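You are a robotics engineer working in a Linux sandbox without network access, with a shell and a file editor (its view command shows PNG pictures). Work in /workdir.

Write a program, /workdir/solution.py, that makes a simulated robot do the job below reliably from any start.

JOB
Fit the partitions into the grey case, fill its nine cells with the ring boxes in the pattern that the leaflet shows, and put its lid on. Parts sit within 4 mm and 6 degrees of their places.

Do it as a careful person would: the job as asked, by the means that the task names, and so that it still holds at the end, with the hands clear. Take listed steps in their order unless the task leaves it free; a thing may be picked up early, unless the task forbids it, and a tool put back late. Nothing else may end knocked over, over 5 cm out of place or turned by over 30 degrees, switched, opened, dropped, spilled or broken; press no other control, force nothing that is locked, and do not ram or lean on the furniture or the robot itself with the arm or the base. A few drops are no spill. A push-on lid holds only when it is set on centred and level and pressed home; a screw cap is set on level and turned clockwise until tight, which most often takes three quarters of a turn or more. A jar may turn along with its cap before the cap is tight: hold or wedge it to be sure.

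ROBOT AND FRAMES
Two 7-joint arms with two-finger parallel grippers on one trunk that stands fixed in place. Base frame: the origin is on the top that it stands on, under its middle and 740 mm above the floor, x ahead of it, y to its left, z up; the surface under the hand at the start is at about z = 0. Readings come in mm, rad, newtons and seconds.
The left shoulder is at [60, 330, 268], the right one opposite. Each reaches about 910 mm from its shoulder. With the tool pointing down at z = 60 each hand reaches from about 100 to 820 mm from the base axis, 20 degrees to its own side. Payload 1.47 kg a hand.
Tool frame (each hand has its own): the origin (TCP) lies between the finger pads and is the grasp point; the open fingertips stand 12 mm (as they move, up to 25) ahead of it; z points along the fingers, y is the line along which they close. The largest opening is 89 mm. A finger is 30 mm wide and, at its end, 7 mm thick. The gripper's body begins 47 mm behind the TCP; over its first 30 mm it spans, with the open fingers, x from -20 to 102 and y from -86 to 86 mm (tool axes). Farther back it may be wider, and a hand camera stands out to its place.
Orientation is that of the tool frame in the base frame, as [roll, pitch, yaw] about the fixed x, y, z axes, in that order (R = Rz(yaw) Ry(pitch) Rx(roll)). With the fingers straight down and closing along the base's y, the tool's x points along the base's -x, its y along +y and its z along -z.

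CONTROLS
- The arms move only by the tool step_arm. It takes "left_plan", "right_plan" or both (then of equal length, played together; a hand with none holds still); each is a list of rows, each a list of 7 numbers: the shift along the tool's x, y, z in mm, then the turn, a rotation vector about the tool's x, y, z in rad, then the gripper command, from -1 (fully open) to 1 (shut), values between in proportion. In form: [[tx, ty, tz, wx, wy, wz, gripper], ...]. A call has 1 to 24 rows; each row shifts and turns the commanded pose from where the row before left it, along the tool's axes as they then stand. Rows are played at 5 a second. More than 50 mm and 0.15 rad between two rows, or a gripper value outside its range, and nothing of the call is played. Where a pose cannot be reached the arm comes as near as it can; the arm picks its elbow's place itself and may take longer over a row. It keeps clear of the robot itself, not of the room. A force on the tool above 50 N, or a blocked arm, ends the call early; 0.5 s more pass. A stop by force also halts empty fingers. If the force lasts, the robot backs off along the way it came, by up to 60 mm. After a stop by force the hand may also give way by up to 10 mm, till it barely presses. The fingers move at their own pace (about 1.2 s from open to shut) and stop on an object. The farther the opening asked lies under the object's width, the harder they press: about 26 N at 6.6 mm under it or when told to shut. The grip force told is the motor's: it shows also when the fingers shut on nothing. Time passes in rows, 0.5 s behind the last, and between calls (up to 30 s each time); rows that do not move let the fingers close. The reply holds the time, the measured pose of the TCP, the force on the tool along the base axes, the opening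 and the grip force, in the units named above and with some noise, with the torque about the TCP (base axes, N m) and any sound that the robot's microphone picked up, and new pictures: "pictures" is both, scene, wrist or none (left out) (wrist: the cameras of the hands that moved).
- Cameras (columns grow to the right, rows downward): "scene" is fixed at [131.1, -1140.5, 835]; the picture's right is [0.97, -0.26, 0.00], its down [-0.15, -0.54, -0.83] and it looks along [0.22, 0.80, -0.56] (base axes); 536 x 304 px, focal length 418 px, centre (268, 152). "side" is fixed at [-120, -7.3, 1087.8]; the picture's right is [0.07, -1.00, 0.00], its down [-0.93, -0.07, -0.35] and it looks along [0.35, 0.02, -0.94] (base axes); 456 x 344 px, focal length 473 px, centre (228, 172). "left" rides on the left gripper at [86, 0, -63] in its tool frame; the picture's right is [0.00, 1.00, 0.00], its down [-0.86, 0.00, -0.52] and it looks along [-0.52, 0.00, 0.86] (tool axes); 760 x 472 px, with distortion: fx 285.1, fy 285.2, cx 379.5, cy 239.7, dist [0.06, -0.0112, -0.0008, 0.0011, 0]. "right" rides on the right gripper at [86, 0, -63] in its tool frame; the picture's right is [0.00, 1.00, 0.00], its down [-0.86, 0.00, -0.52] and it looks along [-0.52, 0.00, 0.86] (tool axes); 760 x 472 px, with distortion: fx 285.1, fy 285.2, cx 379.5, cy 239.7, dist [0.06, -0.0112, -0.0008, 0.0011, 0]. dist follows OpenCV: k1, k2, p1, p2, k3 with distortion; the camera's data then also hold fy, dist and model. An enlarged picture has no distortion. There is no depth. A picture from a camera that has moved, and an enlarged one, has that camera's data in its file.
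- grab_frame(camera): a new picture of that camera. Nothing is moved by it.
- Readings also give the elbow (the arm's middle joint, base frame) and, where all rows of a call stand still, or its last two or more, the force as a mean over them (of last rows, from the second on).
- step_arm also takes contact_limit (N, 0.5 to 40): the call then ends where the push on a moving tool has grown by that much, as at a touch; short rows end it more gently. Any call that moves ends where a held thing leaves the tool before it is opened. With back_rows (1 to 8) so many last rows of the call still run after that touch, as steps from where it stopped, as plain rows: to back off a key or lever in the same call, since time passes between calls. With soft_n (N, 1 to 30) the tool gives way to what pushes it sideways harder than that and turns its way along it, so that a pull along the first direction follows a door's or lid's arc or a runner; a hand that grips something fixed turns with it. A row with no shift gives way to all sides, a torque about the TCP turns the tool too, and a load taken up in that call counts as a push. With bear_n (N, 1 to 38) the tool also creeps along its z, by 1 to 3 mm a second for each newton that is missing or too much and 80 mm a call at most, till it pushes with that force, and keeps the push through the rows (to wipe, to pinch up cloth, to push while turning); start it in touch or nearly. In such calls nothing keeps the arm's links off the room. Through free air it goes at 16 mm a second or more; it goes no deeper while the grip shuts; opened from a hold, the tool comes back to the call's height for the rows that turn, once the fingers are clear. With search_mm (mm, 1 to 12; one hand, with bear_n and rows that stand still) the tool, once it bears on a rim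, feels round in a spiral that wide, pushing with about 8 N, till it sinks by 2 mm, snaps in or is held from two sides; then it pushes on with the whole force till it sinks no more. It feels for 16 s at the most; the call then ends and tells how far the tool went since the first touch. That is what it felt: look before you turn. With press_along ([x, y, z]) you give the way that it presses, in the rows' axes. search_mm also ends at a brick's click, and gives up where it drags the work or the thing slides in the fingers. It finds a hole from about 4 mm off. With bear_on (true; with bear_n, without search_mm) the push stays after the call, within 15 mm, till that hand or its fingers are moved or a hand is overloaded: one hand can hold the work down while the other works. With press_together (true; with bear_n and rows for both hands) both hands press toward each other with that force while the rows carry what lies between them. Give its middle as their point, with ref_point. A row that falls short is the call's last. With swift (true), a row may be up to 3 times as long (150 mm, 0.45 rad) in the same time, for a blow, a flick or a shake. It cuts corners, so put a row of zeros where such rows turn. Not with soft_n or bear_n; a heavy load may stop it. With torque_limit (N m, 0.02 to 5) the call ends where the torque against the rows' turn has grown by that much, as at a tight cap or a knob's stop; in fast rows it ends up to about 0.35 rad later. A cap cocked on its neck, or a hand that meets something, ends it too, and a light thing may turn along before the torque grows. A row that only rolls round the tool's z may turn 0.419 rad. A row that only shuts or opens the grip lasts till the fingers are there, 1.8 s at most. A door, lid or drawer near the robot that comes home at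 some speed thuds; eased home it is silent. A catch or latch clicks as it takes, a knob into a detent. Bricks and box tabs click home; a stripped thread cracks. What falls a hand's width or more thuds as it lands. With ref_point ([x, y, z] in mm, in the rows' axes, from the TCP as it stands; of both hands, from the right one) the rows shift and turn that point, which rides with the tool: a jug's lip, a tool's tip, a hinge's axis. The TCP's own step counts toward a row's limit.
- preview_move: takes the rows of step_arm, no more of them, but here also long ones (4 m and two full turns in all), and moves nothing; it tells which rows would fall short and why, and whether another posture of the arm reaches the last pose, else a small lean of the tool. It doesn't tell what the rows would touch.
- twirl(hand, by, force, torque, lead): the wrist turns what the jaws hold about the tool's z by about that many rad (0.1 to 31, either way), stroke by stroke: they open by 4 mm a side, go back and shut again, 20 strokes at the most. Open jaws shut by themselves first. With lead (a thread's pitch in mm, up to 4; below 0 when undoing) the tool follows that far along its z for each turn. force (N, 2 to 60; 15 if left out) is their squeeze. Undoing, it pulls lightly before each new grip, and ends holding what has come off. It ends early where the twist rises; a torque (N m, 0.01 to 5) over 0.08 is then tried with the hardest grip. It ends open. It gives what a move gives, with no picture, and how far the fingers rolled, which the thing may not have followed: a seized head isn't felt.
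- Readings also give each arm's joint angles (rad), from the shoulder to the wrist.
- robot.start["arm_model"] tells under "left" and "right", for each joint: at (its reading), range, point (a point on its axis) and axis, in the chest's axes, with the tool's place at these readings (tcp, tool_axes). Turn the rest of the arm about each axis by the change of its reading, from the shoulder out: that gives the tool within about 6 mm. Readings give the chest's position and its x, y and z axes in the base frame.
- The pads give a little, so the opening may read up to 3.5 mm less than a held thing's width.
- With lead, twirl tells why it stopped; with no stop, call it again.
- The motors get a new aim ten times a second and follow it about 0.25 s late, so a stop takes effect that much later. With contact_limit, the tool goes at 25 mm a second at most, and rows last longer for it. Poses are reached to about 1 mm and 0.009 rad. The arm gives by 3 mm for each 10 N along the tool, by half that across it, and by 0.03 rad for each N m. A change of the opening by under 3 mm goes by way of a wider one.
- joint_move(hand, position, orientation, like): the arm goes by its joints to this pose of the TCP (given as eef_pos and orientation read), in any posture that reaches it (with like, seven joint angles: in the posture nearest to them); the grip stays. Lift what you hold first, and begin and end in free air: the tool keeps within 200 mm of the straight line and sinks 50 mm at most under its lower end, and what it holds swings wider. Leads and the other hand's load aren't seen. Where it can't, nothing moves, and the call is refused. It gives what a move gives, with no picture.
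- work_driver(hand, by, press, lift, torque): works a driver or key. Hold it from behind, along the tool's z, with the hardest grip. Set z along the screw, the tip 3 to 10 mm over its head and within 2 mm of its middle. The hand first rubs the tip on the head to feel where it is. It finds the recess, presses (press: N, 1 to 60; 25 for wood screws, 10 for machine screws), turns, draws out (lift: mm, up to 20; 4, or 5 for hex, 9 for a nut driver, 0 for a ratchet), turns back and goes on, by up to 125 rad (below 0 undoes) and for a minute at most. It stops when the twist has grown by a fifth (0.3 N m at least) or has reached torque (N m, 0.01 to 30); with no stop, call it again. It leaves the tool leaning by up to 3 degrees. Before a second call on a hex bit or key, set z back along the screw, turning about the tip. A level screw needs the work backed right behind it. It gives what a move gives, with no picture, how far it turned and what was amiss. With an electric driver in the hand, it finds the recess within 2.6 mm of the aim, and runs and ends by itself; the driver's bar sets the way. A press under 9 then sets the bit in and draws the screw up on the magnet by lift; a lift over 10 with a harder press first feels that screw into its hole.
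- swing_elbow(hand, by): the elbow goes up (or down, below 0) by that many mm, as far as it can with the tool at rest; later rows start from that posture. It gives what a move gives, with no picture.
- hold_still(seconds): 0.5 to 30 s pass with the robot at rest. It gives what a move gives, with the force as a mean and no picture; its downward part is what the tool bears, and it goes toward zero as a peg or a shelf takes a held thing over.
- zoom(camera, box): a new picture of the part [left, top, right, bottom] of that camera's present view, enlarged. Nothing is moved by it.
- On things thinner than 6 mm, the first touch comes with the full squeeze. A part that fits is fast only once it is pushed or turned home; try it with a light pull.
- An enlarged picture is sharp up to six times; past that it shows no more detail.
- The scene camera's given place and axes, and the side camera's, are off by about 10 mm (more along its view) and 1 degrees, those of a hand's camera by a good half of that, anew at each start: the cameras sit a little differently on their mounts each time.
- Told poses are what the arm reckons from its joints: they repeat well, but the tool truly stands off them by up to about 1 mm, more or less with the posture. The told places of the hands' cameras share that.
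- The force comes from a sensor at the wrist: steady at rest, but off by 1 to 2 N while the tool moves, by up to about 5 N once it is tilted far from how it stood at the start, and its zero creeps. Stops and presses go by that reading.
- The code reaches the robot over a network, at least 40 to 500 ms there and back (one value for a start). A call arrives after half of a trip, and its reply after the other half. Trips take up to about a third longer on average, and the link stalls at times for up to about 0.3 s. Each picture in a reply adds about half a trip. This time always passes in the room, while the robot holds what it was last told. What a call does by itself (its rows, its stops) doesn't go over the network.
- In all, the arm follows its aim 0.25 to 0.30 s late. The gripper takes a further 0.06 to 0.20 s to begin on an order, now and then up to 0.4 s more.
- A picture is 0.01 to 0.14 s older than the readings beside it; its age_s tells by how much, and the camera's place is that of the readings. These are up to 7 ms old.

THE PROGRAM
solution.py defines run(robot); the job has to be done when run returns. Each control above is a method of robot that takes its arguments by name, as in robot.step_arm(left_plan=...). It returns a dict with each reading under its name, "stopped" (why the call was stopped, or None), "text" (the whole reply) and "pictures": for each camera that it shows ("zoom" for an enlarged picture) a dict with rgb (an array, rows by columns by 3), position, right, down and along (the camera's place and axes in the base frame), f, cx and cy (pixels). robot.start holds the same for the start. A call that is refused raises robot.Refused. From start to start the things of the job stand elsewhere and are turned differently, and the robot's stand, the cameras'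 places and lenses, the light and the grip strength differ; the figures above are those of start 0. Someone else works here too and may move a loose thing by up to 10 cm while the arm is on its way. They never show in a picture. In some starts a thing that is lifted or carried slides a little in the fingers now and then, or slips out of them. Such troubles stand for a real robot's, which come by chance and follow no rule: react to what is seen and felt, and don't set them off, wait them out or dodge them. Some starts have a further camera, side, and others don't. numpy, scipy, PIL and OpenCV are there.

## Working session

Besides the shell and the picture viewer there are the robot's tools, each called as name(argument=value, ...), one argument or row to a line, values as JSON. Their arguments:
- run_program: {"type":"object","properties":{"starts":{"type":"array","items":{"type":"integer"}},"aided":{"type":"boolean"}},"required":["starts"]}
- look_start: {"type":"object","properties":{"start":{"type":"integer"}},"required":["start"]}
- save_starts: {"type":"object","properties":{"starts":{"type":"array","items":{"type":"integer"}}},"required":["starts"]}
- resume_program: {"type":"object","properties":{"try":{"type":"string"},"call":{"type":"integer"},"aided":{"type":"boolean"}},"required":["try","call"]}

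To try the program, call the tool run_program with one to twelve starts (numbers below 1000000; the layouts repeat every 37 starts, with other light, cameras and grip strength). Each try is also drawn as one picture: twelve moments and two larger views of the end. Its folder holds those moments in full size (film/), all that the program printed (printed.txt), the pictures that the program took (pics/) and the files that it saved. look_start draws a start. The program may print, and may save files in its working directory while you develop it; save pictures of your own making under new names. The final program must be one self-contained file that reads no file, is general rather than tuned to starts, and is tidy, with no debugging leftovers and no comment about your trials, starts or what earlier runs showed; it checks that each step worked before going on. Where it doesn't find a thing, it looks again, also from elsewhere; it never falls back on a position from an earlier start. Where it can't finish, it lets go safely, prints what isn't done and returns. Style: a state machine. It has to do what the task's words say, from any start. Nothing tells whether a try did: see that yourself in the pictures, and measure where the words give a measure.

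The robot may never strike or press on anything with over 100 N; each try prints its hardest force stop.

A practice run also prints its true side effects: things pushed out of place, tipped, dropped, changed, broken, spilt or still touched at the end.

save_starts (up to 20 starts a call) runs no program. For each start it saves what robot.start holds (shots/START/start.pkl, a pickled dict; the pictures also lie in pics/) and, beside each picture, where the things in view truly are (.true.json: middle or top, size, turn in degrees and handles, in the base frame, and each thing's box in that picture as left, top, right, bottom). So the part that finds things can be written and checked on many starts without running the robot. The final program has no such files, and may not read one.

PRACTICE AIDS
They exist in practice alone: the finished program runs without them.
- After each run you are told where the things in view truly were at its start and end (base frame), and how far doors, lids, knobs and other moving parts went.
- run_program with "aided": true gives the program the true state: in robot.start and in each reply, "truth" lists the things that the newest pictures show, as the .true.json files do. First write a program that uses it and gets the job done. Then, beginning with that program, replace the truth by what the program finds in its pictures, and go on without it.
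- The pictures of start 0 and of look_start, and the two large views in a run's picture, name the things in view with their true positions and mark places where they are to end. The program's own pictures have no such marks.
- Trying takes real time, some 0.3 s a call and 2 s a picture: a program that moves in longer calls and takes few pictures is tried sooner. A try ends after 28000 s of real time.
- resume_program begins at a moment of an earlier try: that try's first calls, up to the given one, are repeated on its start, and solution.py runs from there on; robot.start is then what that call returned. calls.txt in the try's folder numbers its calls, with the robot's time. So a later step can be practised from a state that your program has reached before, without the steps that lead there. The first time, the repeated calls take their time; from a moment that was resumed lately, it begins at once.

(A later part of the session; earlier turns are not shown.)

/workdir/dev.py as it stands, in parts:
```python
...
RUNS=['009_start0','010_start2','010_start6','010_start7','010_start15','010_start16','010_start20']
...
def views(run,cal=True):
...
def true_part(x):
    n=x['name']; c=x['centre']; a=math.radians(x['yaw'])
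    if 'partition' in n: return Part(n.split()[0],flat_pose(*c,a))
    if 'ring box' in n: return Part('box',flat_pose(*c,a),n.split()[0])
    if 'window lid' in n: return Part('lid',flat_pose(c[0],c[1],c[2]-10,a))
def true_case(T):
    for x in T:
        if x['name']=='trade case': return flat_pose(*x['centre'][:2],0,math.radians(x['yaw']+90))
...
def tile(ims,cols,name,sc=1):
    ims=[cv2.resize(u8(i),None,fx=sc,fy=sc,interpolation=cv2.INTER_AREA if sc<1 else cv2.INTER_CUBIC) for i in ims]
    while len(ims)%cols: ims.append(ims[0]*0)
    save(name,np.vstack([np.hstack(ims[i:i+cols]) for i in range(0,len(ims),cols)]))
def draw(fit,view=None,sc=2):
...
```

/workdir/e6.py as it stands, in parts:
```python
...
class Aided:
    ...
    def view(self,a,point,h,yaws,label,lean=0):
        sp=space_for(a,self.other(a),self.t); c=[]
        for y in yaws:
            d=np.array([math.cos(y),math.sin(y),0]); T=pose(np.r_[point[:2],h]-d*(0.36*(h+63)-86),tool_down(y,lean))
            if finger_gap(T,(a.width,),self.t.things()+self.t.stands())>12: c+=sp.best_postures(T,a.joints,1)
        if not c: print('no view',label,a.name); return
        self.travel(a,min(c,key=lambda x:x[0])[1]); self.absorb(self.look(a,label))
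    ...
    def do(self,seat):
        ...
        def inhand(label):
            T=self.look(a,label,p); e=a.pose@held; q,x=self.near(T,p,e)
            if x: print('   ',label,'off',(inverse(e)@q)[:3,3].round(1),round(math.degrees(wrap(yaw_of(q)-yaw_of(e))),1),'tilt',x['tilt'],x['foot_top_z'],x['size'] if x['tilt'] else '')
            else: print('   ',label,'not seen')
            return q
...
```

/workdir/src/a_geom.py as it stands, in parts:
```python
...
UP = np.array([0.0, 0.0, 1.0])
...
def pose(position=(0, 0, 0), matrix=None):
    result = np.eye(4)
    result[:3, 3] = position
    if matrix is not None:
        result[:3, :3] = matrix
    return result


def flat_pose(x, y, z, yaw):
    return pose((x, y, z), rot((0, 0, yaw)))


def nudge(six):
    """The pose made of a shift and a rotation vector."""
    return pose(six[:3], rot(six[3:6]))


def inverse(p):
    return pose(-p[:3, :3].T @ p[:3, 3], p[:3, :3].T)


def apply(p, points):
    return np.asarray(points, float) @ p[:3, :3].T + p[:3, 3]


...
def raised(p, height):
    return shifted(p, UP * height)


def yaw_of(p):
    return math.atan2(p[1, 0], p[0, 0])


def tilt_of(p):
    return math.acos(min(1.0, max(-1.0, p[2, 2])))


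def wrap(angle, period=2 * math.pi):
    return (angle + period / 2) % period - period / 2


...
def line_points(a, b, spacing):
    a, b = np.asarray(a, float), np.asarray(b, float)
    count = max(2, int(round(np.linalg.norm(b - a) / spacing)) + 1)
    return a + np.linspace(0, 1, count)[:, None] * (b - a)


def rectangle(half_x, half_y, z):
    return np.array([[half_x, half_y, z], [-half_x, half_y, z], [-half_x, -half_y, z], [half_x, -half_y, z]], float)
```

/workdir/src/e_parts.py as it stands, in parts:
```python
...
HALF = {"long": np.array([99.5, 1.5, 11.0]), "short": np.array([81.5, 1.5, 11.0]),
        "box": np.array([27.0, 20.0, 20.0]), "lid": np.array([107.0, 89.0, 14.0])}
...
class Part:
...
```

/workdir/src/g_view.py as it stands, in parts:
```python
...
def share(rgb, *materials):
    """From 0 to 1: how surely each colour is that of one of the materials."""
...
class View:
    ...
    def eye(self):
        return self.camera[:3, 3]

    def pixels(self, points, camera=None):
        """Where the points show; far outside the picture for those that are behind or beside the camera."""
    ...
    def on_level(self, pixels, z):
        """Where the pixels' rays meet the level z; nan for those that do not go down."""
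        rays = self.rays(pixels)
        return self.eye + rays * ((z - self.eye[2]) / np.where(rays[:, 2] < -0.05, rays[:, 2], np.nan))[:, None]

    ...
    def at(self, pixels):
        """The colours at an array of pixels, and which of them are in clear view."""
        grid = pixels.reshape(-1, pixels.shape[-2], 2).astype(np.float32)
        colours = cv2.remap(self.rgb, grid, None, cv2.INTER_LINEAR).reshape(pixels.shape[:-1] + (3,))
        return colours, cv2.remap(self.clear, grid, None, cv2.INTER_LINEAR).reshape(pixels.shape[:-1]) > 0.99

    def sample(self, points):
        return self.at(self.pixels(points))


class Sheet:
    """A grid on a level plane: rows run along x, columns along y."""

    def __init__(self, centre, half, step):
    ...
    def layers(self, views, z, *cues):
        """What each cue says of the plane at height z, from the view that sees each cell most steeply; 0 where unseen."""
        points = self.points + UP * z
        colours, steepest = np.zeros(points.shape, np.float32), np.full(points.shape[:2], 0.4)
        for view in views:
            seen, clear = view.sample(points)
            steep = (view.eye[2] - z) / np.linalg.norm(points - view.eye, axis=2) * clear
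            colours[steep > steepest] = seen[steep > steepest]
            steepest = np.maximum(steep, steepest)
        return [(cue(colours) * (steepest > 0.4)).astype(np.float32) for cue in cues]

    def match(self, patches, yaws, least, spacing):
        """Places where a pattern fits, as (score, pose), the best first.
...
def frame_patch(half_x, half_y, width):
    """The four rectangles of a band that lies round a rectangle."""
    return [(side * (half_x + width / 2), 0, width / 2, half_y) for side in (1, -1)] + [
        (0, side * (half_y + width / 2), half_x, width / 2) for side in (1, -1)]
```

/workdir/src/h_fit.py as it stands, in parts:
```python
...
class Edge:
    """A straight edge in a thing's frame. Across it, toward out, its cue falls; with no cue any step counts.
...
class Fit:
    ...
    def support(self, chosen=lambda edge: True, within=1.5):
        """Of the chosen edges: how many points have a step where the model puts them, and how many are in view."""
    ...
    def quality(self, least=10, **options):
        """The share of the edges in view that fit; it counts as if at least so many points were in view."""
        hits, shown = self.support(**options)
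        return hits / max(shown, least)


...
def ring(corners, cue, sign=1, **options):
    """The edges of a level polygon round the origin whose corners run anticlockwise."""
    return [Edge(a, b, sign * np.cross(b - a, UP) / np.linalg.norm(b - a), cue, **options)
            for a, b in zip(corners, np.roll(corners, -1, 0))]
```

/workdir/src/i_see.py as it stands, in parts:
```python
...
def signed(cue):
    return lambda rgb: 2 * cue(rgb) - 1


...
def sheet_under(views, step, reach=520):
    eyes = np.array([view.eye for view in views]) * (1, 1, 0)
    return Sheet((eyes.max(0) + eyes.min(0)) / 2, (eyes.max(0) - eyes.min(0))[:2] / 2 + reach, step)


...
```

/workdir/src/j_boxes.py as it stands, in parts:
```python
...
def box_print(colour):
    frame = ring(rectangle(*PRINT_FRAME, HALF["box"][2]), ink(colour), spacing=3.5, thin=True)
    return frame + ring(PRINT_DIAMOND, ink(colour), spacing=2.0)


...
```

```bash
cd /workdir && cat > t_e.py <<'E'
from dev import *
import dev
R=[]
for run in RUNS:
    L=views(run)
    for i,r in enumerate(L):
        if r['label'] in('down','over') and 'box' in r['part']:
            v=r['view'](); col=r['part'].split()[0]
            f=Fit([v],lambda e:box_print(col),r['expect'],(3,3,0,0,0,0.1),(4,3,2))
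            if f.quality()<0.7: continue
            row=[]
            for vv,e,pts,px,n in f.found:
                ok=np.isfinite(px[:,0])
                if ok.sum()<2: row.append(np.nan); continue
                P=apply(inverse(f.pose),v.on_level(px[ok],40)); row.append(np.median(P@e.out))
            R.append([r['label']=='down']+row)
R=np.array(R); print(np.nanmedian(R[R[:,0]==1],0),np.nanmedian(R[R[:,0]==0],0), 6*7/math.hypot(6,7))
E
python3 t_e.py
cat > src/k_flat.py <<'E'


# ---------------------------------------------------------------- finding partitions and the lid

WARMTH = mix(1, 0, -1)
LID_FRAME, RIBBON_HALF = 16.5, 7.0


@functools.cache
def partition_top(kind):
    half = HALF[kind]
    edges = ring(rectangle(*half), WARMTH, spacing=5)
    for end in edges[1::2]:
        end.weight = 2.5
    return edges


def is_end(edge):
    return abs(edge.out[0]) > 0.5


def find_partitions(view, sheet, level):
    """Upright partitions with their middle at that level: thin warm lines of one of the two lengths."""
    top, parts = level + HALF["long"][2], []
    warm, card = sheet.layers([view], top, WARMTH, lambda rgb: share(rgb, "card"))
    ridge = cv2.morphologyEx(cv2.GaussianBlur(warm, (0, 0), 0.6), cv2.MORPH_TOPHAT, np.ones((7, 7))) * card
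    lines = cv2.HoughLines((ridge > 7).astype(np.uint8), 1, math.pi / 360, int(90 / sheet.step))
    candidates, along = [], np.arange(-np.hypot(*ridge.shape), np.hypot(*ridge.shape), 0.5)
    for distance, angle in [] if lines is None else lines[:150, 0]:
        cells = np.outer(along, (-math.sin(angle), math.cos(angle))) + distance * np.array([math.cos(angle), math.sin(angle)])
        profile = cv2.remap(ridge, cells[None].astype(np.float32), None, cv2.INTER_LINEAR)[0]
        profile = np.minimum(profile, 9) + 0.1 * profile - 4.5
        for kind in ("long", "short"):
            score = np.convolve(profile, np.ones(int(4 * HALF[kind][0] / sheet.step)), "same") * sheet.step / 2
            column, row = cells[score.argmax()]
            middle = sheet.points[0, 0] + (row * sheet.step, column * sheet.step, level)
            candidates.append((score.max(), kind, flat_pose(*middle, -angle)))
    tried = []
    for score, kind, place in sorted(candidates, key=lambda candidate: -candidate[0]):
        if score > 350 and all((np.abs(apply(inverse(other), place[:3, 3])[:2]) > (120, 14)).any() for other in tried):
            tried.append(place)
            fit = Fit([view], lambda eye: partition_top(kind), place, (5, 3, 0, 0, 0, 0.03), (5, 3, 2))
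            if fit.quality(66, within=2) > 0.6 and fit.support(is_end)[1] == 4:
                parts.append(Part(kind, fit.pose))
    return parts


@functools.cache
def lid_top():
    half = HALF["lid"]
    edges = ring(rectangle(*half), None, spacing=7) + ring(rectangle(*(half - (LID_FRAME, LID_FRAME, 0))), None, spacing=7)
    for side, end in itertools.product((1, -1), repeat=2):
        edges.append(Edge((side * RIBBON_HALF, end * 25, half[2]), (side * RIBBON_HALF, end * half[1], half[2]),
                          (side, 0, 0), mix(1, -1, 0), spacing=4))
    return edges + [Edge((-RIBBON_HALF, end * half[1], half[2]), (RIBBON_HALF, end * half[1], half[2]), (0, end, 0),
                         mix(1, -1, 0), spacing=3) for end in (1, -1)]


def find_lid(view, sheet, level):
    """The lid, bow up, with its middle at that level: a red ribbon across a grey frame."""
    half = HALF["lid"]
    red, grey = sheet.layers([view], level + half[2], lambda rgb: share(rgb, "red"), signed(lambda rgb: share(rgb, "grey")))
    patches = [(red, 1.0, [(0, 0, RIBBON_HALF, half[1])]),
               (red, -1.0, [(side * 22, end * 60, 6, 28) for side in (1, -1) for end in (1, -1)]),
               (grey, 0.5, frame_patch(half[0] - LID_FRAME, half[1] - LID_FRAME, LID_FRAME))]
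    for _, place in sheet.match(patches, np.radians(np.arange(0, 180, 4)), 0.65, 150)[:2]:
        fit = Fit([view], lambda eye: lid_top(), raised(place, level), (8, 8, 5, 0.02, 0.02, 0.06), (10, 6, 3, 2))
        if fit.quality(150) > 0.6:
            return [Part("lid", fit.pose)]
    return []
E
cat > t_flat.py <<'E'
from dev import *
stat={}; T0={}; n=0
for run in (sys.argv[1:] or RUNS):
    L=views(run)
    for i,r in enumerate(L):
        if r['label'] not in ('calib','survey','over') or (r['label']=='over' and 'box' in r['part']): continue
        v=r['view'](); n+=1; R=min(520,1.5*v.eye[2])
        for what in ('partition','lid'):
            t0=time.time()
            B=find_partitions(v,sheet_under([v],1.5,R),17) if what=='partition' else find_lid(v,sheet_under([v],4,R),14)
            T0[what]=T0.get(what,0)+time.time()-t0
            T=[(true_part(x),x) for x in r['truth'] if what in x['name'] and true_part(x)]
            used=set()
            for p,x in T:
                c,clear=v.sample(apply(p.pose,np.vstack([line_points(a,b,10) for a,b in zip(rectangle(*p.half),np.roll(rectangle(*p.half),1,0))]))); top=p.pose[:3,3]+UP*p.half[2]
                dist=np.linalg.norm(top-v.eye); steep=(v.eye[2]-top[2])/dist
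                m=[(np.linalg.norm((b.pose[:3,3]-p.pose[:3,3])[:2]),j) for j,b in enumerate(B) if b.kind==p.kind]
                hit=m and min(m)[0]<15
                if hit: used.add(min(m)[1])
                if not hit and (clear.mean()<(0.99 if what=='partition' else .85) or steep<0.65): continue
                key=(what,r['label']); s=stat.setdefault(key,dict(n=0,err=[])); s['n']+=1
                if hit:
                    b=B[min(m)[1]]; e=inverse(p.pose)@b.pose
                    s['err'].append([*e[:3,3],math.degrees(wrap(yaw_of(e),math.pi)),math.degrees(tilt_of(e))])
                else: print('miss',run,i,r['label'],p.kind,p.pose[:3,3],'dist %.0f steep %.2f'%(dist,steep),v.pixels(top))
            for j,b in enumerate(B):
                if j not in used: print('FP',run,i,r['label'],b.kind,b.pose[:3,3],round(math.degrees(yaw_of(b.pose))),v.pixels(b.pose[:3,3]))
for k,s in stat.items():
    e=np.abs(s['err']); print(k,s['n'],len(e),'p50',np.median(e,0),'p95',np.percentile(e,95,0),'max',e.max(0))
print({k:t/n for k,t in T0.items()})
E
python3 t_flat.py
```

```text
[ 1.   14.58 21.62 14.56 21.5   4.34  4.41  4.45  4.39] [ 0.   14.54 21.52 14.52 21.35  4.35  4.38  4.42  4.41] 4.55553961419178
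FP 009_start0 2 calib short [ 263.77 -214.72   17.  ] -91 [298.41 348.46]
miss 009_start0 5 survey short [ 297. -265.   17.] dist 493 steep 0.66 [349.93 326.01]
miss 009_start0 5 survey long [ 263. -265.   17.] dist 478 steep 0.68 [333.92 315.58]
miss 010_start2 0 calib short [ 297. -365.   17.] dist 429 steep 0.78 [134.34 121.22]
miss 010_start2 0 calib short [ 331. -365.   17.] dist 435 steep 0.77 [149.09 153.82]
miss 010_start2 4 survey long [ 229. -365.   17.] dist 371 steep 0.91 [285.68 171.37]
miss 010_start2 4 survey short [ 297. -365.   17.] dist 356 steep 0.94 [342.71 171.37]
miss 010_start2 4 survey long [ 263. -365.   17.] dist 362 steep 0.93 [314.29 171.41]
miss 010_start2 5 survey long [ 229. -365.   17.] dist 476 steep 0.71 [415.96 305.  ]
miss 010_start2 5 survey short [ 297. -365.   17.] dist 489 steep 0.69 [458.56 304.99]
miss 010_start2 5 survey long [ 263. -365.   17.] dist 481 steep 0.70 [437.2  304.98]
FP 010_start6 0 calib short [230.03 -98.89  17.  ] -90 [111.43  39.99]
miss 010_start6 4 survey short [ 297. -115.   17.] dist 331 steep 0.96 [357.04 157.12]
miss 010_start6 4 survey short [ 331. -115.   17.] dist 338 steep 0.94 [378.58 178.41]
miss 010_start6 5 survey long [ 229. -115.   17.] dist 427 steep 0.75 [211.53 235.7 ]
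miss 010_start6 5 survey short [ 297. -115.   17.] dist 461 steep 0.69 [225.9  277.74]
miss 010_start6 5 survey long [ 263. -115.   17.] dist 443 steep 0.72 [219.1  257.69]
miss 010_start6 5 survey short [ 331. -115.   17.] dist 481 steep 0.66 [232.06 296.12]
FP 010_start6 8 calib short [332.5  -64.38  17.  ] -91 [348.99 345.4 ]
miss 010_start7 4 survey short [ 297. -115.   17.] dist 331 steep 0.96 [365.43 157.05]
FP 010_start7 4 survey short [451.64 120.17  17.  ] -90 [640.7   93.71]
miss 010_start7 5 survey long [ 229. -115.   17.] dist 422 steep 0.76 [219.47 234.32]
miss 010_start7 5 survey short [ 297. -115.   17.] dist 456 steep 0.70 [233.63 276.37]
miss 010_start7 5 survey long [ 263. -115.   17.] dist 438 steep 0.73 [226.92 256.32]
miss 010_start7 5 survey short [ 331. -115.   17.] dist 476 steep 0.67 [239.7  294.75]
miss 010_start7 6 calib short [ 331. -115.   17.] dist 418 steep 0.76 [135.12 156.74]
FP 010_start7 6 calib short [230.22 -96.49  17.  ] -90 [112.43  40.17]
FP 010_start7 27 over lid [ 503.51 -136.1    14.61] 80 [648.53 253.26]
FP 010_start15 2 calib short [ 262.33 -214.86   17.  ] -91 [295.57 349.6 ]
miss 010_start15 5 survey long [ 229. -265.   17.] dist 472 steep 0.70 [314.31 305.9 ]
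miss 010_start15 5 survey short [ 297. -265.   17.] dist 498 steep 0.66 [346.95 326.96]
miss 010_start15 5 survey long [ 263. -265.   17.] dist 484 steep 0.68 [331.09 316.7 ]
FP 010_start15 8 calib short [ 264.05 -213.61   17.  ] -90 [294.51 350.56]
FP 010_start16 0 calib short [ 179.28 -340.47   17.  ] -90 [113.42  26.86]
FP 010_start16 2 calib short [ 212.67 -301.58   17.  ] -90 [284.78 342.17]
FP 010_start16 2 calib short [ 280.81 -301.61   17.  ] -90 [345.95 341.29]
FP 010_start16 2 calib short [ 178.51 -301.5    17.  ] -90 [253.62 342.74]
FP 010_start16 2 calib short [ 246.64 -301.14   17.  ] -90 [315.36 341.4 ]
FP 010_start16 8 calib short [ 212.96 -317.45   17.  ] -91 [295.66 356.38]
miss 010_start20 1 calib short [281. 135.  17.] dist 421 steep 0.76 [141.59 162.02]
FP 010_start20 4 calib short [316.85 286.13  17.  ] 0 [202.54 198.41]
('partition', 'calib') 37 33 p50 [0.89 0.84 0.   0.28 0.  ] p95 [5.31 3.46 0.   0.76 0.  ] max [10.27  4.24  0.    0.81  0.  ]
('lid', 'calib') 13 13 p50 [0.93 0.86 1.58 0.27 0.14] p95 [3.11 1.91 3.11 0.56 0.39] max [3.96 2.16 4.27 0.77 0.48]
('partition', 'survey') 48 26 p50 [0.74 0.31 0.   0.15 0.  ] p95 [13.47  2.44  0.    0.53  0.  ] max [13.7   3.32  0.    0.6   0.  ]
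('lid', 'survey') 11 11 p50 [0.89 0.59 2.18 0.21 0.15] p95 [2.02 7.78 6.03 0.4  0.25] max [ 2.56 13.53  9.38  0.42  0.27]
('partition', 'over') 45 45 p50 [0.49 0.68 0.   0.18 0.  ] p95 [1.34 1.17 0.   0.71 0.  ] max [1.44 1.56 0.   0.74 0.  ]
('lid', 'over') 7 7 p50 [0.36 0.59 0.99 0.26 0.24] p95 [1.23 1.06 1.44 0.53 0.41] max [1.33 1.19 1.45 0.58 0.41]
{'partition': 0.17662227587266402, 'lid': 0.39402801340276544}
```

```bash
cd /workdir && sed -i 's/PRINT_FRAME, PRINT_DIAMOND = .*/PRINT_FRAME = 21.5, 14.5\nPRINT_DIAMOND = np.array([(5.8, 0, 20), (0, 6.8, 20), (-5.8, 0, 20), (0, -6.8, 20)])/' src/j_boxes.py && cat > t_e.py <<'E'
from dev import *
ims=[]
for run,i in [('010_start2',4),('010_start6',4),('010_start7',4),('010_start15',4)]:
    L=views(run); r=L[i]
    x=[x for x in r['truth'] if 'partition' in x['name'] and x['foot_top_z'][0]>5]
    c=np.mean([t['centre'] for t in x],0)*(1,1,0)
    v=r['view'](); s=Sheet(c,(95,125),1.5)
    col,_=v.sample(s.points+UP*28)
    g=lambda a:np.repeat(a[...,None],3,2)
    th=lambda a:cv2.morphologyEx(cv2.GaussianBlur(a, (0, 0), 0.6), cv2.MORPH_TOPHAT, np.ones((7, 7)))
    w=WARMTH(col); 
    ims+= [col*1.3, g(th(w)*share(col,'card')*10), g(th(col[...,0])*share(col,'card')*5), g(th(mix(1,0,-0.6)(col))*share(col,'card')*8)]
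tile(ims,4,'a.png',2.2)
E
python3 t_e.py
```

```text
(no output)
```

View /workdir/tmp/a.png

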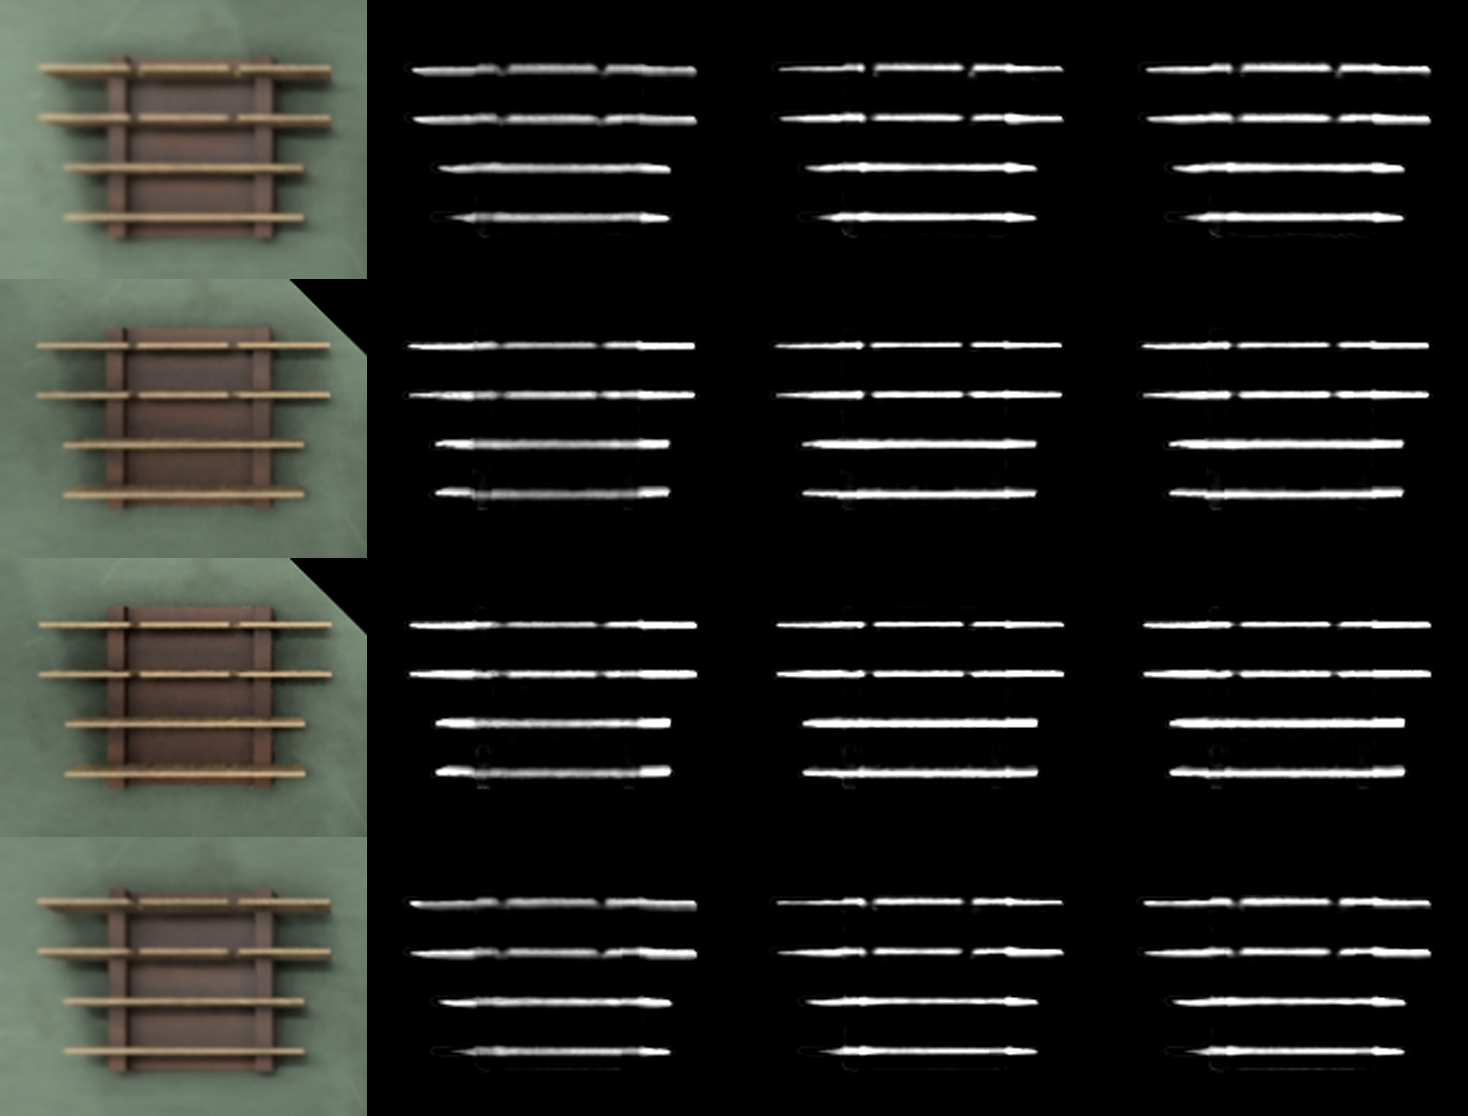

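```bash
cd /workdir && python3 - <<'E'
s=open('src/k_flat.py').read()
a=s.index('WARMTH = '); b=s.index('@functools.cache\ndef lid_top')
s=s[:a]+'''CARD_ON_DARK, CARD_ON_PALE = mix(1, 0, -0.6), mix(1, 0, -1)
LID_FRAME, RIBBON_HALF = 16.5, 7.0


@functools.cache
def partition_top(kind, cue):
    edges = ring(rectangle(*HALF[kind]), cue, spacing=5)
    for end in edges[1::2]:
        end.weight = 2.5
    return edges


def is_end(edge):
    return abs(edge.out[0]) > 0.5


def card_lines(view, sheet, level):
    """Thin lines of card at the height of a partition's top, as (score, kind, pose of the partition)."""
    bright, card = sheet.layers([view], level + HALF["long"][2], CARD_ON_DARK, lambda rgb: share(rgb, "card", "cream"))
    ridge = cv2.morphologyEx(cv2.GaussianBlur(bright, (0, 0), 0.6), cv2.MORPH_TOPHAT, np.ones((7, 7))) * card
    lines = cv2.HoughLines((ridge > 9).astype(np.uint8), 1, math.pi / 360, int(90 / sheet.step))
    along = np.arange(-np.hypot(*ridge.shape), np.hypot(*ridge.shape), 0.5)
    for distance, angle in [] if lines is None else lines[:150, 0]:
        cells = np.outer(along, (-math.sin(angle), math.cos(angle))) + distance * np.array([math.cos(angle), math.sin(angle)])
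        profile = cv2.remap(ridge, cells[None].astype(np.float32), None, cv2.INTER_LINEAR)[0]
        profile = np.minimum(profile, 10) + 0.05 * profile - 5
        for kind in ("long", "short"):
            score = np.convolve(profile, np.ones(int(4 * HALF[kind][0] / sheet.step)), "same") * sheet.step / 2
            column, row = cells[score.argmax()]
            yield score.max(), kind, flat_pose(*sheet.points[0, 0] + (row * sheet.step, column * sheet.step, level), -angle)


def find_partitions(view, sheet, level):
    """Upright partitions, with their middle at that level, that are seen steeply and with both ends free."""
    parts, tried = [], []
    for score, kind, place in sorted(card_lines(view, sheet, level), key=lambda line: -line[0]):
        if score < 500 or any((np.abs(apply(inverse(other), place[:3, 3])[:2]) < (120, 14)).all() for other in tried):
            continue
        tried.append(place)
        beyond = apply(place, [(side * (HALF[kind][0] + gap), 0, HALF[kind][2]) for side in (1, -1) for gap in (0, 7, 14)])
        if view.sample(beyond)[1].all() and view.steepness(beyond).min() > 0.6 and view.steepness(place[:3, 3]) > 0.8:
            fit = Fit([view], lambda eye: partition_top(kind, CARD_ON_DARK), place, (5, 3, 0, 0, 0, 0.03), (5, 3, 2))
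            if fit.quality(66, within=2) > 0.6:
                parts.append(Part(kind, fit.pose))
    return parts


'''+s[b:]
open('src/k_flat.py','w').write(s)
s=open('src/g_view.py').read()
s=s.replace('''    def sample(self, points):
        return self.at(self.pixels(points))
''','''    def sample(self, points):
        return self.at(self.pixels(points))

    def steepness(self, points):
        """The sine of the angle at which the camera looks down on the points."""
        return (self.eye[2] - points[..., 2]) / np.linalg.norm(points - self.eye, axis=-1)
''').replace("steep = (view.eye[2] - z) / np.linalg.norm(points - view.eye, axis=2) * clear","steep = view.steepness(points) * clear")
open('src/g_view.py','w').write(s)
E
sed -i 's/steep<0.65/steep<(0.8 if what=="partition" else 0.65)/' t_flat.py; python3 t_flat.py
```

```text
miss 009_start0 12 over long [ 229. -265.   17.] dist 176 steep 0.81 [378.1 265.2]
miss 009_start0 17 over long [ 263. -265.   17.] dist 175 steep 0.81 [380.31 264.53]
miss 010_start2 12 over long [ 229. -365.   17.] dist 171 steep 0.82 [385.29 262.36]
miss 010_start2 17 over long [ 263. -365.   17.] dist 171 steep 0.82 [385.35 262.19]
miss 010_start6 12 over long [ 229. -115.   17.] dist 184 steep 0.84 [376.95 246.39]
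miss 010_start6 17 over long [ 263. -115.   17.] dist 185 steep 0.84 [373.53 247.67]
miss 010_start7 12 over long [ 229. -115.   17.] dist 170 steep 0.83 [373.73 252.56]
miss 010_start7 17 over long [ 263. -115.   17.] dist 170 steep 0.83 [373.67 252.41]
FP 010_start7 27 over lid [ 503.51 -136.1    14.61] 80 [648.53 253.26]
miss 010_start15 17 over long [ 263. -265.   17.] dist 179 steep 0.84 [379.57 249.55]
miss 010_start20 0 survey long [179. 135.  17.] dist 333 steep 0.97 [317.04 111.87]
miss 010_start20 7 over long [213. 135.  17.] dist 176 steep 0.82 [376.41 255.06]
miss 010_start20 12 over long [179. 135.  17.] dist 176 steep 0.82 [376.89 255.28]
('lid', 'calib') 13 13 p50 [0.93 0.86 1.58 0.27 0.14] p95 [3.11 1.91 3.11 0.56 0.39] max [3.96 2.16 4.27 0.77 0.48]
('partition', 'survey') 28 27 p50 [0.4  0.57 0.   0.06 0.  ] p95 [13.14  2.15  0.    0.3   0.  ] max [13.67  2.68  0.    0.66  0.  ]
('lid', 'survey') 11 11 p50 [0.89 0.59 2.18 0.21 0.15] p95 [2.02 7.78 6.03 0.4  0.25] max [ 2.56 13.53  9.38  0.42  0.27]
('partition', 'over') 24 13 p50 [0.71 0.52 0.   0.15 0.  ] p95 [1.16 1.37 0.   0.72 0.  ] max [1.25 1.53 0.   0.74 0.  ]
('lid', 'over') 7 7 p50 [0.36 0.59 0.99 0.26 0.24] p95 [1.23 1.06 1.44 0.53 0.41] max [1.33 1.19 1.45 0.58 0.41]
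{'partition': 0.1269761540672996, 'lid': 0.3433200012553822}
```

```bash
cd /workdir && sed -i 's/view.steepness(beyond).min() > 0.6/view.steepness(beyond).min() > 0.5/' src/k_flat.py && cat > t_e.py <<'E'
from dev import *
ims=[]
C8=mix(1,0,-0.8)
for run in RUNS:
    L=views(run); TC=None
    for r in L: TC=true_case(r['truth']) if TC is None else TC
    for i,r in enumerate(L):
        if r['label']=='hover' and 'partition' in r['part']:
            v=r['view'](); kind=r['part'].split()[0]
            c=[true_part(x) for x in r['truth'] if x['name']==r['part']]
            tp=min(c,key=lambda p:np.linalg.norm(p.pose[:3,3]-r['tool'][:3,3])).pose
            ex=pose(tp[:3,3],r['tool'][:3,:3]); 
            d=r['tool'][:3,0]*(1,1,0); ex=flat_pose(*tp[:3,3],math.atan2(d[1],d[0]))
            out=[]
            for cue in (CARD_ON_DARK,C8,CARD_ON_PALE):
                f=Fit([v],lambda e:partition_top(kind,cue),ex,(3,1,0,0,0,0.015),(8,8,4,2))
                out.append('%s q%.2f e%s'%(np.r_[f.change[:2],np.degrees(f.change[5])],f.quality(),f.support(is_end)))
            g=Fit([v],case_edges,TC,(3,3,1.5,0.004,0.004,0.01),(6,3,2),[(ex,HALF[kind])])
            rel=inverse(ex)@g.pose@pose(UP*26); rel0=inverse(ex)@TC@pose(UP*26)
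            print(run[4:],i,kind[0],'lean %2.0f'%np.degrees(math.acos(-r['tool'][2,2])),*out,'| case',(rel[:3,3]-rel0[:3,3]),'%.2f'%np.degrees(g.change[5]),'q%.2f'%g.quality())
            f=Fit([v],lambda e:partition_top(kind,C8),ex,(3,1,0,0,0,0.015),(8,8,4,2)); f.found+=[]
            p=v.pixels(apply(ex,[HALF[kind][0],0,11])); 
            im=draw(f,sc=3); x0=int(np.clip(p[0]*3-120,0,760*3-240)); y0=int(np.clip(p[1]*3-100,0,472*3-200)); ims.append(im[y0:y0+200,x0:x0+240])
tile(ims,6,'a.png',1)
E
python3 t_e.py
```

```text
start0 15 l lean  0 [ 1.35 -0.33  0.78] q0.83 e(2, 2) [1.35 0.15 0.41] q0.78 e(2, 2) [ 1.36 -0.14  0.61] q0.68 e(2, 2) | case [ 1.02 -0.08 -0.02] 0.74 q1.00
start0 20 l lean  0 [1.06 0.07 0.73] q1.00 e(2, 2) [1.05 0.09 0.72] q1.00 e(2, 2) [1.04 0.09 0.72] q1.00 e(2, 2) | case [0.38 0.18 0.35] 0.70 q1.00
start0 25 s lean  0 [ 0.5  -0.22  0.34] q0.73 e(2, 4) [ 0.5  -0.2   0.32] q0.75 e(2, 4) [ 0.51 -0.22  0.33] q0.82 e(2, 4) | case [ 0.95 -1.39  0.18] 0.66 q1.00
start0 30 s lean  0 [ 1.09 -0.74  0.28] q0.73 e(2, 4) [ 1.09 -0.71  0.26] q0.82 e(2, 4) [ 1.11 -0.94  0.41] q0.85 e(1, 4) | case [ 0.3  -1.33  0.38] 0.64 q0.97
start2 15 l lean  0 [-0.64  0.57  0.12] q0.56 e(2, 2) [-0.64  0.68  0.08] q0.88 e(2, 2) [-0.57  0.66  0.12] q1.00 e(2, 2) | case [-0.44  0.84 -0.01] 0.10 q1.00
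start2 20 l lean  0 [-0.08  0.29 -0.04] q0.62 e(2, 2) [-0.07  0.12  0.08] q0.91 e(2, 2) [0.   0.01 0.16] q0.97 e(2, 2) | case [-0.25  0.2  -0.41] 0.24 q0.94
start2 25 s lean  0 [ 2.14 -0.35 -0.04] q0.69 e(3, 4) [ 2.15 -0.35 -0.05] q0.64 e(3, 4) [ 2.12 -0.33 -0.05] q0.64 e(4, 4) | case [ 1.55 -0.14 -0.41] -0.11 q0.99
start2 30 s lean  0 [-0.26 -0.17 -0.12] q0.74 e(2, 4) [-0.3  -0.46 -0.39] q0.60 e(2, 4) [ 1.83 -0.5  -0.48] q0.57 e(2, 4) | case [ 1.39 -0.27 -0.36] -0.02 q0.99
start6 15 l lean  0 [ 0.07 -1.07  0.02] q0.73 e(2, 4) [ 0.1  -1.09  0.01] q0.84 e(2, 4) [ 0.2  -1.1   0.01] q0.94 e(2, 4) | case [-0.48 -1.28  0.38] 0.12 q1.00
start6 20 l lean  0 [ 0.15 -1.67  0.05] q0.69 e(2, 4) [ 0.15 -1.71  0.06] q0.87 e(2, 4) [ 0.17 -1.77  0.09] q0.96 e(2, 4) | case [-0.55 -0.68  0.07] 0.03 q0.99
start6 25 s lean  0 [ 0.23 -0.36 -0.02] q0.85 e(2, 4) [ 0.26 -0.35 -0.03] q0.95 e(2, 4) [ 0.32 -0.35 -0.03] q0.95 e(2, 4) | case [-0.74  0.53  0.39] 0.20 q0.84
start6 30 s lean  0 [ 2.12 -1.19  0.08] q0.76 e(2, 4) [ 2.12 -1.18  0.08] q0.85 e(2, 4) [ 2.11 -1.17  0.08] q0.88 e(2, 4) | case [ 0.91 -1.55  0.22] 0.05 q0.93
start7 15 l lean  0 [-0.05 -1.47  0.16] q0.51 e(2, 2) [-0.05 -1.46  0.15] q0.81 e(2, 2) [-0.05 -1.43  0.13] q0.95 e(2, 2) | case [-0.51 -0.96  0.25] 0.12 q1.00
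start7 20 l lean  0 [ 0.31 -1.2   0.39] q0.67 e(2, 2) [ 0.31 -1.22  0.38] q0.93 e(2, 2) [ 0.31 -1.21  0.38] q1.00 e(2, 2) | case [-0.09 -0.6  -0.04] 0.08 q0.99
start7 25 s lean  0 [ 0.84 -0.76 -0.17] q0.67 e(2, 4) [ 0.85 -0.74 -0.18] q0.74 e(2, 4) [ 0.82 -0.79 -0.15] q0.79 e(2, 4) | case [ 0.25 -1.22  0.32] 0.12 q0.94
start7 35 s lean  0 [ 0.67 -0.31 -0.1 ] q0.63 e(2, 4) [ 0.68 -0.25 -0.14] q0.70 e(2, 4) [ 0.69 -0.34 -0.09] q0.86 e(2, 4) | case [ 0.27 -1.11  0.16] -0.13 q0.98
start15 15 l lean  0 [ 0.02 -0.79  0.43] q0.89 e(4, 4) [ 0.03 -0.8   0.42] q1.00 e(4, 4) [ 0.1  -0.81  0.42] q1.00 e(4, 4) | case [ 0.13 -0.65 -0.03] 0.39 q0.99
start15 20 l lean  0 [ 0.13 -0.55  0.38] q0.92 e(2, 4) [ 0.13 -0.52  0.39] q0.96 e(2, 4) [ 0.18 -0.51  0.39] q0.96 e(2, 4) | case [-0.15 -0.47 -0.14] 0.39 q1.00
start15 25 s lean  0 [ 0.2  -0.1   0.42] q0.89 e(4, 4) [ 1.31 -0.1   0.42] q0.89 e(2, 4) [ 1.31 -0.1   0.42] q0.94 e(2, 4) | case [-0.02 -0.28  0.11] 0.33 q1.00
start15 30 s lean  0 [1.05 0.28 0.44] q0.85 e(2, 4) [1.06 0.29 0.43] q0.96 e(2, 4) [1.06 0.3  0.41] q0.89 e(2, 4) | case [-0.24 -0.11 -0.11] 0.34 q0.97
start16 15 l lean  0 [0.01 0.69 0.62] q0.68 e(2, 2) [-0.    0.41  0.38] q0.69 e(2, 2) [-0.01  0.7   0.63] q0.70 e(2, 2) | case [-0.51  1.08  0.06] 0.38 q1.00
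start20 10 l lean  0 [ 0.99  1.37 -0.32] q0.86 e(2, 2) [ 1.01  1.35 -0.31] q0.93 e(2, 2) [ 1.11  1.33 -0.3 ] q0.93 e(2, 2) | case [0.62 1.07 0.33] -0.13 q0.98
start20 15 l lean  0 [ 0.41 -0.2  -0.38] q0.73 e(2, 2) [ 0.42 -0.18 -0.41] q0.82 e(2, 2) [ 0.42 -0.22 -0.39] q0.95 e(2, 2) | case [ 0.56 -0.37  0.49] -0.18 q0.99
start20 20 s lean  0 [-0.23 -0.24 -0.14] q0.80 e(2, 4) [-0.42 -0.21 -0.16] q0.93 e(2, 4) [-0.61 -0.26 -0.13] q0.84 e(2, 4) | case [0.78 0.26 0.29] -0.31 q1.00
start20 25 s lean  0 [ 1.52 -0.13 -0.15] q0.78 e(2, 4) [ 1.51 -0.15 -0.13] q0.87 e(2, 4) [-0.27 -0.13 -0.15] q0.85 e(2, 4) | case [0.75 0.36 0.1 ] -0.33 q0.97
```

View /workdir/tmp/a.png

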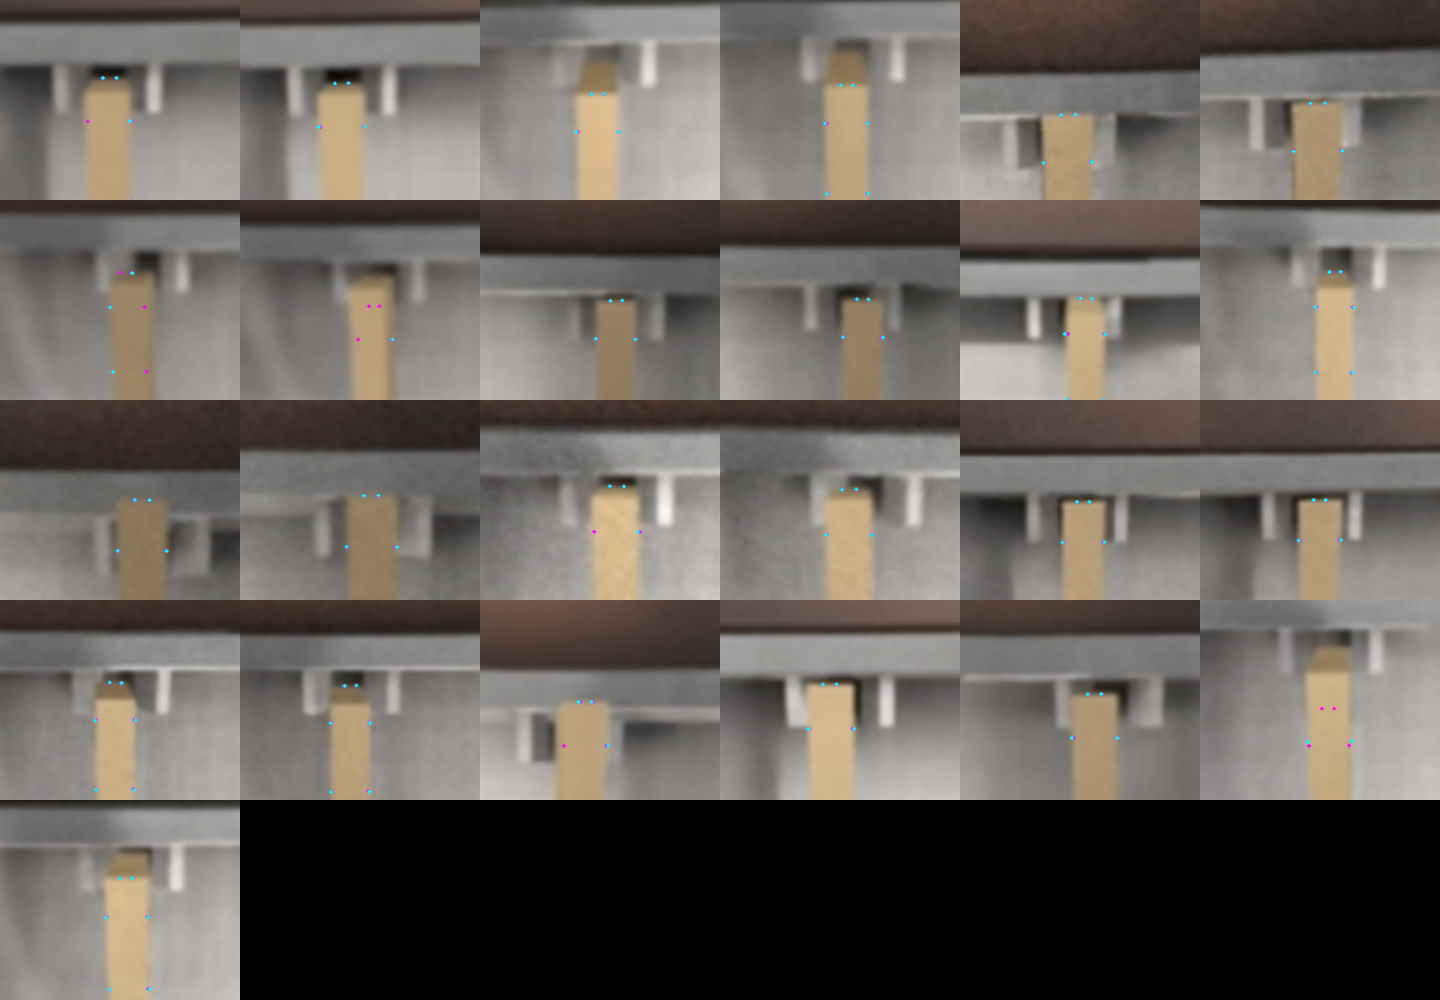

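```bash
cd /workdir && python3 - <<'E'
s=open('src/k_flat.py').read()
a=s.index('CARD_ON_DARK, CARD'); b=s.index('def card_lines')
s=s[:a]+'''LID_FRAME, RIBBON_HALF = 16.5, 7.0
LIT_CARD = mix(1, 0, -0.6)


def any_card(rgb):
    return np.minimum(rgb[..., 0] - rgb[..., 2], 40) * share(rgb, "card", "cream")


def partition_outline(kind):
    """A model of the edges of a partition that stand against the background."""
    half, axes = HALF[kind], np.eye(3)

    def edges(eye):
        for i, side_j, side_k in itertools.product(range(3), (1, -1), (1, -1)):
            j, k = (i + 1) % 3, (i + 2) % 3
            if (side_j * eye[j] > half[j]) != (side_k * eye[k] > half[k]):
                corner = side_j * axes[j] + side_k * axes[k]
                yield Edge((corner - axes[i]) * half, (corner + axes[i]) * half, corner, any_card, weight=(1, 2.5, 1)[i])
    return edges


def is_end(edge):
    return abs(edge.along[0]) < 0.5


def fit_partition(view, kind, start, loose):
    """The pose of a partition that is seen from near, with at least one of its ends, or None."""
    fit = Fit([view], partition_outline(kind), start, loose, (14, 14, 6, 3))
    return fit.pose if fit.quality(20, within=2) > 0.6 and fit.support(is_end)[0] >= 2 else None


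'''+s[b:]
s=s.replace("CARD_ON_DARK, lambda","LIT_CARD, lambda").replace('''            fit = Fit([view], lambda eye: partition_top(kind, CARD_ON_DARK), place,''','''            fit = Fit([view], lambda eye: ring(rectangle(*HALF[kind]), LIT_CARD), place,''')
open('src/k_flat.py','w').write(s)
E
cat > t_e.py <<'E'
from dev import *
ims=[]; rng=np.random.default_rng(0); S={}
for run in RUNS:
    L=views(run); TC=None
    for r in L: TC=true_case(r['truth']) if TC is None else TC
    for i,r in enumerate(L):
        if r['label'] in('hover','over','down') and 'partition' in r['part']:
            v=r['view'](); kind=r['part'].split()[0]
            c=[true_part(x) for x in r['truth'] if x['name']==r['part']]
            if not c: continue
            tp=min(c,key=lambda p:np.linalg.norm((p.pose[:3,3]-r['tool'][:3,3])[:2])).pose
            ex=tp
            if r['label']=='hover': d=r['tool'][:3,0]*(1,1,0); ex=flat_pose(*tp[:3,3],math.atan2(d[1],d[0]))
            out=[]
            for k in range(4):
                st=ex@nudge(rng.uniform(-1,1,6)*{'over':(4,3,0,0,0,0.015),'down':(2,1.5,0,0,0,0.01),'hover':(3,.5,0,0,0,0.005)}[r['label']])
                f=Fit([v],partition_outline(kind),st,(4,3,0,0,0,0.02),(14,14,6,3)); e=inverse(ex)@f.pose
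                out.append([*e[:2,3],np.degrees(yaw_of(e)),f.quality(20,within=2),f.support(is_end)[0]])
            out=np.array(out)
            g=Fit([v],case_edges,TC,(3,3,1.5,0.004,0.004,0.01),(6,3,2),[(ex,HALF[kind])]) if r['label']=='hover' else None
            if g: rel=(inverse(ex)@g.pose@pose(UP*26))[:3,3]-(inverse(ex)@TC@pose(UP*26))[:3,3]; print(run[4:],i,kind[0],'rel',out[0,:2]-rel[:2],'%.2f'%(out[0,2]-np.degrees(g.change[5])),out[0,3:],np.ptp(out,axis=0)[:3])
            elif np.ptp(out,axis=0)[:2].max()>0.5 or out[:,3].min()<0.65 or out[:,4].min()<2: print('   ',run,i,r['label'],out.min(0),out.max(0))
            S.setdefault(r['label'],[]).append(out)
for k,o in S.items(): o=np.vstack(o); print(k,np.median(np.abs(o),0),np.abs(o).max(0),o.min(0))
E
python3 t_e.py
```

```text
start0 15 l rel [-0.31 -0.14] 0.04 [0.8 7. ] [0.   0.04 0.03]
start0 20 l rel [0.04 0.08] -0.04 [0.92 8.  ] [0.   0.08 0.02]
start0 25 s rel [-0.6   0.83] -0.03 [ 0.77 12.  ] [0.   0.02 0.01]
    009_start0 27 over [ 0.36 -0.09  0.61  0.9  12.  ] [ 0.38  0.53  0.85  0.96 12.  ]
start0 30 s rel [0.7  0.42] -0.20 [0.69 9.  ] [0.   0.02 0.02]
start2 15 l rel [-0.17 -0.17] -0.03 [1. 7.] [0.   0.03 0.02]
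start2 20 l rel [ 0.33 -0.1 ] -0.17 [1. 5.] [2.69 0.03 0.04]
start2 25 s rel [-0.05  0.05] 0.09 [ 0.85 10.  ] [0.03 0.01 0.  ]
start2 30 s rel [-0.33  0.22] -0.10 [0.83 9.  ] [0.01 0.02 0.01]
start6 15 l rel [0.52 0.18] -0.17 [0.97 9.  ] [0.01 0.04 0.01]
    010_start6 17 over [ 0.52  0.66 -0.09  0.83 10.  ] [ 0.53  1.28  0.13  0.86 10.  ]
start6 20 l rel [ 0.62 -0.95] -0.08 [ 0.97 10.  ] [0.01 0.   0.  ]
start6 25 s rel [ 0.17 -0.81] -0.13 [ 0.9 11. ] [0.   0.01 0.01]
    010_start6 27 over [ 0.94  0.45 -0.06  0.85 10.  ] [ 0.95  1.17  0.24  0.91 10.  ]
start6 30 s rel [-0.27  0.44] -0.06 [ 0.9 10. ] [0.01 0.01 0.  ]
start7 15 l rel [ 0.45 -0.64] 0.10 [0.95 2.  ] [0.01 0.04 0.03]
start7 20 l rel [ 0.46 -0.78] 0.35 [0.82 2.  ] [0.04 0.57 0.4 ]
start7 25 s rel [0.17 0.46] -0.34 [ 0.74 10.  ] [0.   0.07 0.03]
    010_start7 27 over [ 0.22  0.38 -0.14  0.76 12.  ] [ 0.23  1.16  0.27  0.81 12.  ]
start7 35 s rel [-0.12  0.57] 0.23 [ 0.88 10.  ] [0.01 0.09 0.09]
start15 15 l rel [-0.02 -0.15] -0.03 [ 1. 12.] [0.01 0.   0.  ]
start15 20 l rel [ 0.35 -0.13] -0.01 [ 0.96 10.  ] [0.   0.   0.01]
start15 25 s rel [0.22 0.09] 0.20 [ 0.87 11.  ] [0.02 0.01 0.  ]
start15 30 s rel [0.1 0.3] 0.13 [0.92 9.  ] [0.   0.04 0.03]
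start16 15 l rel [ 0.56 -0.68] 0.15 [0.92 8.  ] [0.   0.01 0.02]
start20 10 l rel [0.64 0.33] -0.13 [0.98 8.  ] [0.   0.13 0.12]
start20 15 l rel [-0.25  0.27] -0.30 [0.9 6. ] [0.01 0.04 0.04]
start20 20 s rel [ 1.03 -0.44] 0.15 [0.9 6. ] [0.   0.06 0.04]
start20 25 s rel [ 0.99 -0.28] -0.04 [0.9 7. ] [0.   0.04 0.04]
over [ 0.4   0.61  0.14  0.91 11.  ] [ 1.03  1.6   0.88  1.   12.  ] [-0.29 -1.22 -0.14  0.76  2.  ]
down [ 0.46  0.91  0.16  0.91 10.  ] [ 1.08  1.41  0.77  0.99 12.  ] [-0.42 -0.99 -0.2   0.8   2.  ]
hover [0.37 0.54 0.26 0.9  9.  ] [ 2.76  1.63  0.81  1.   12.  ] [-0.61 -1.63 -0.48  0.69  2.  ]
```

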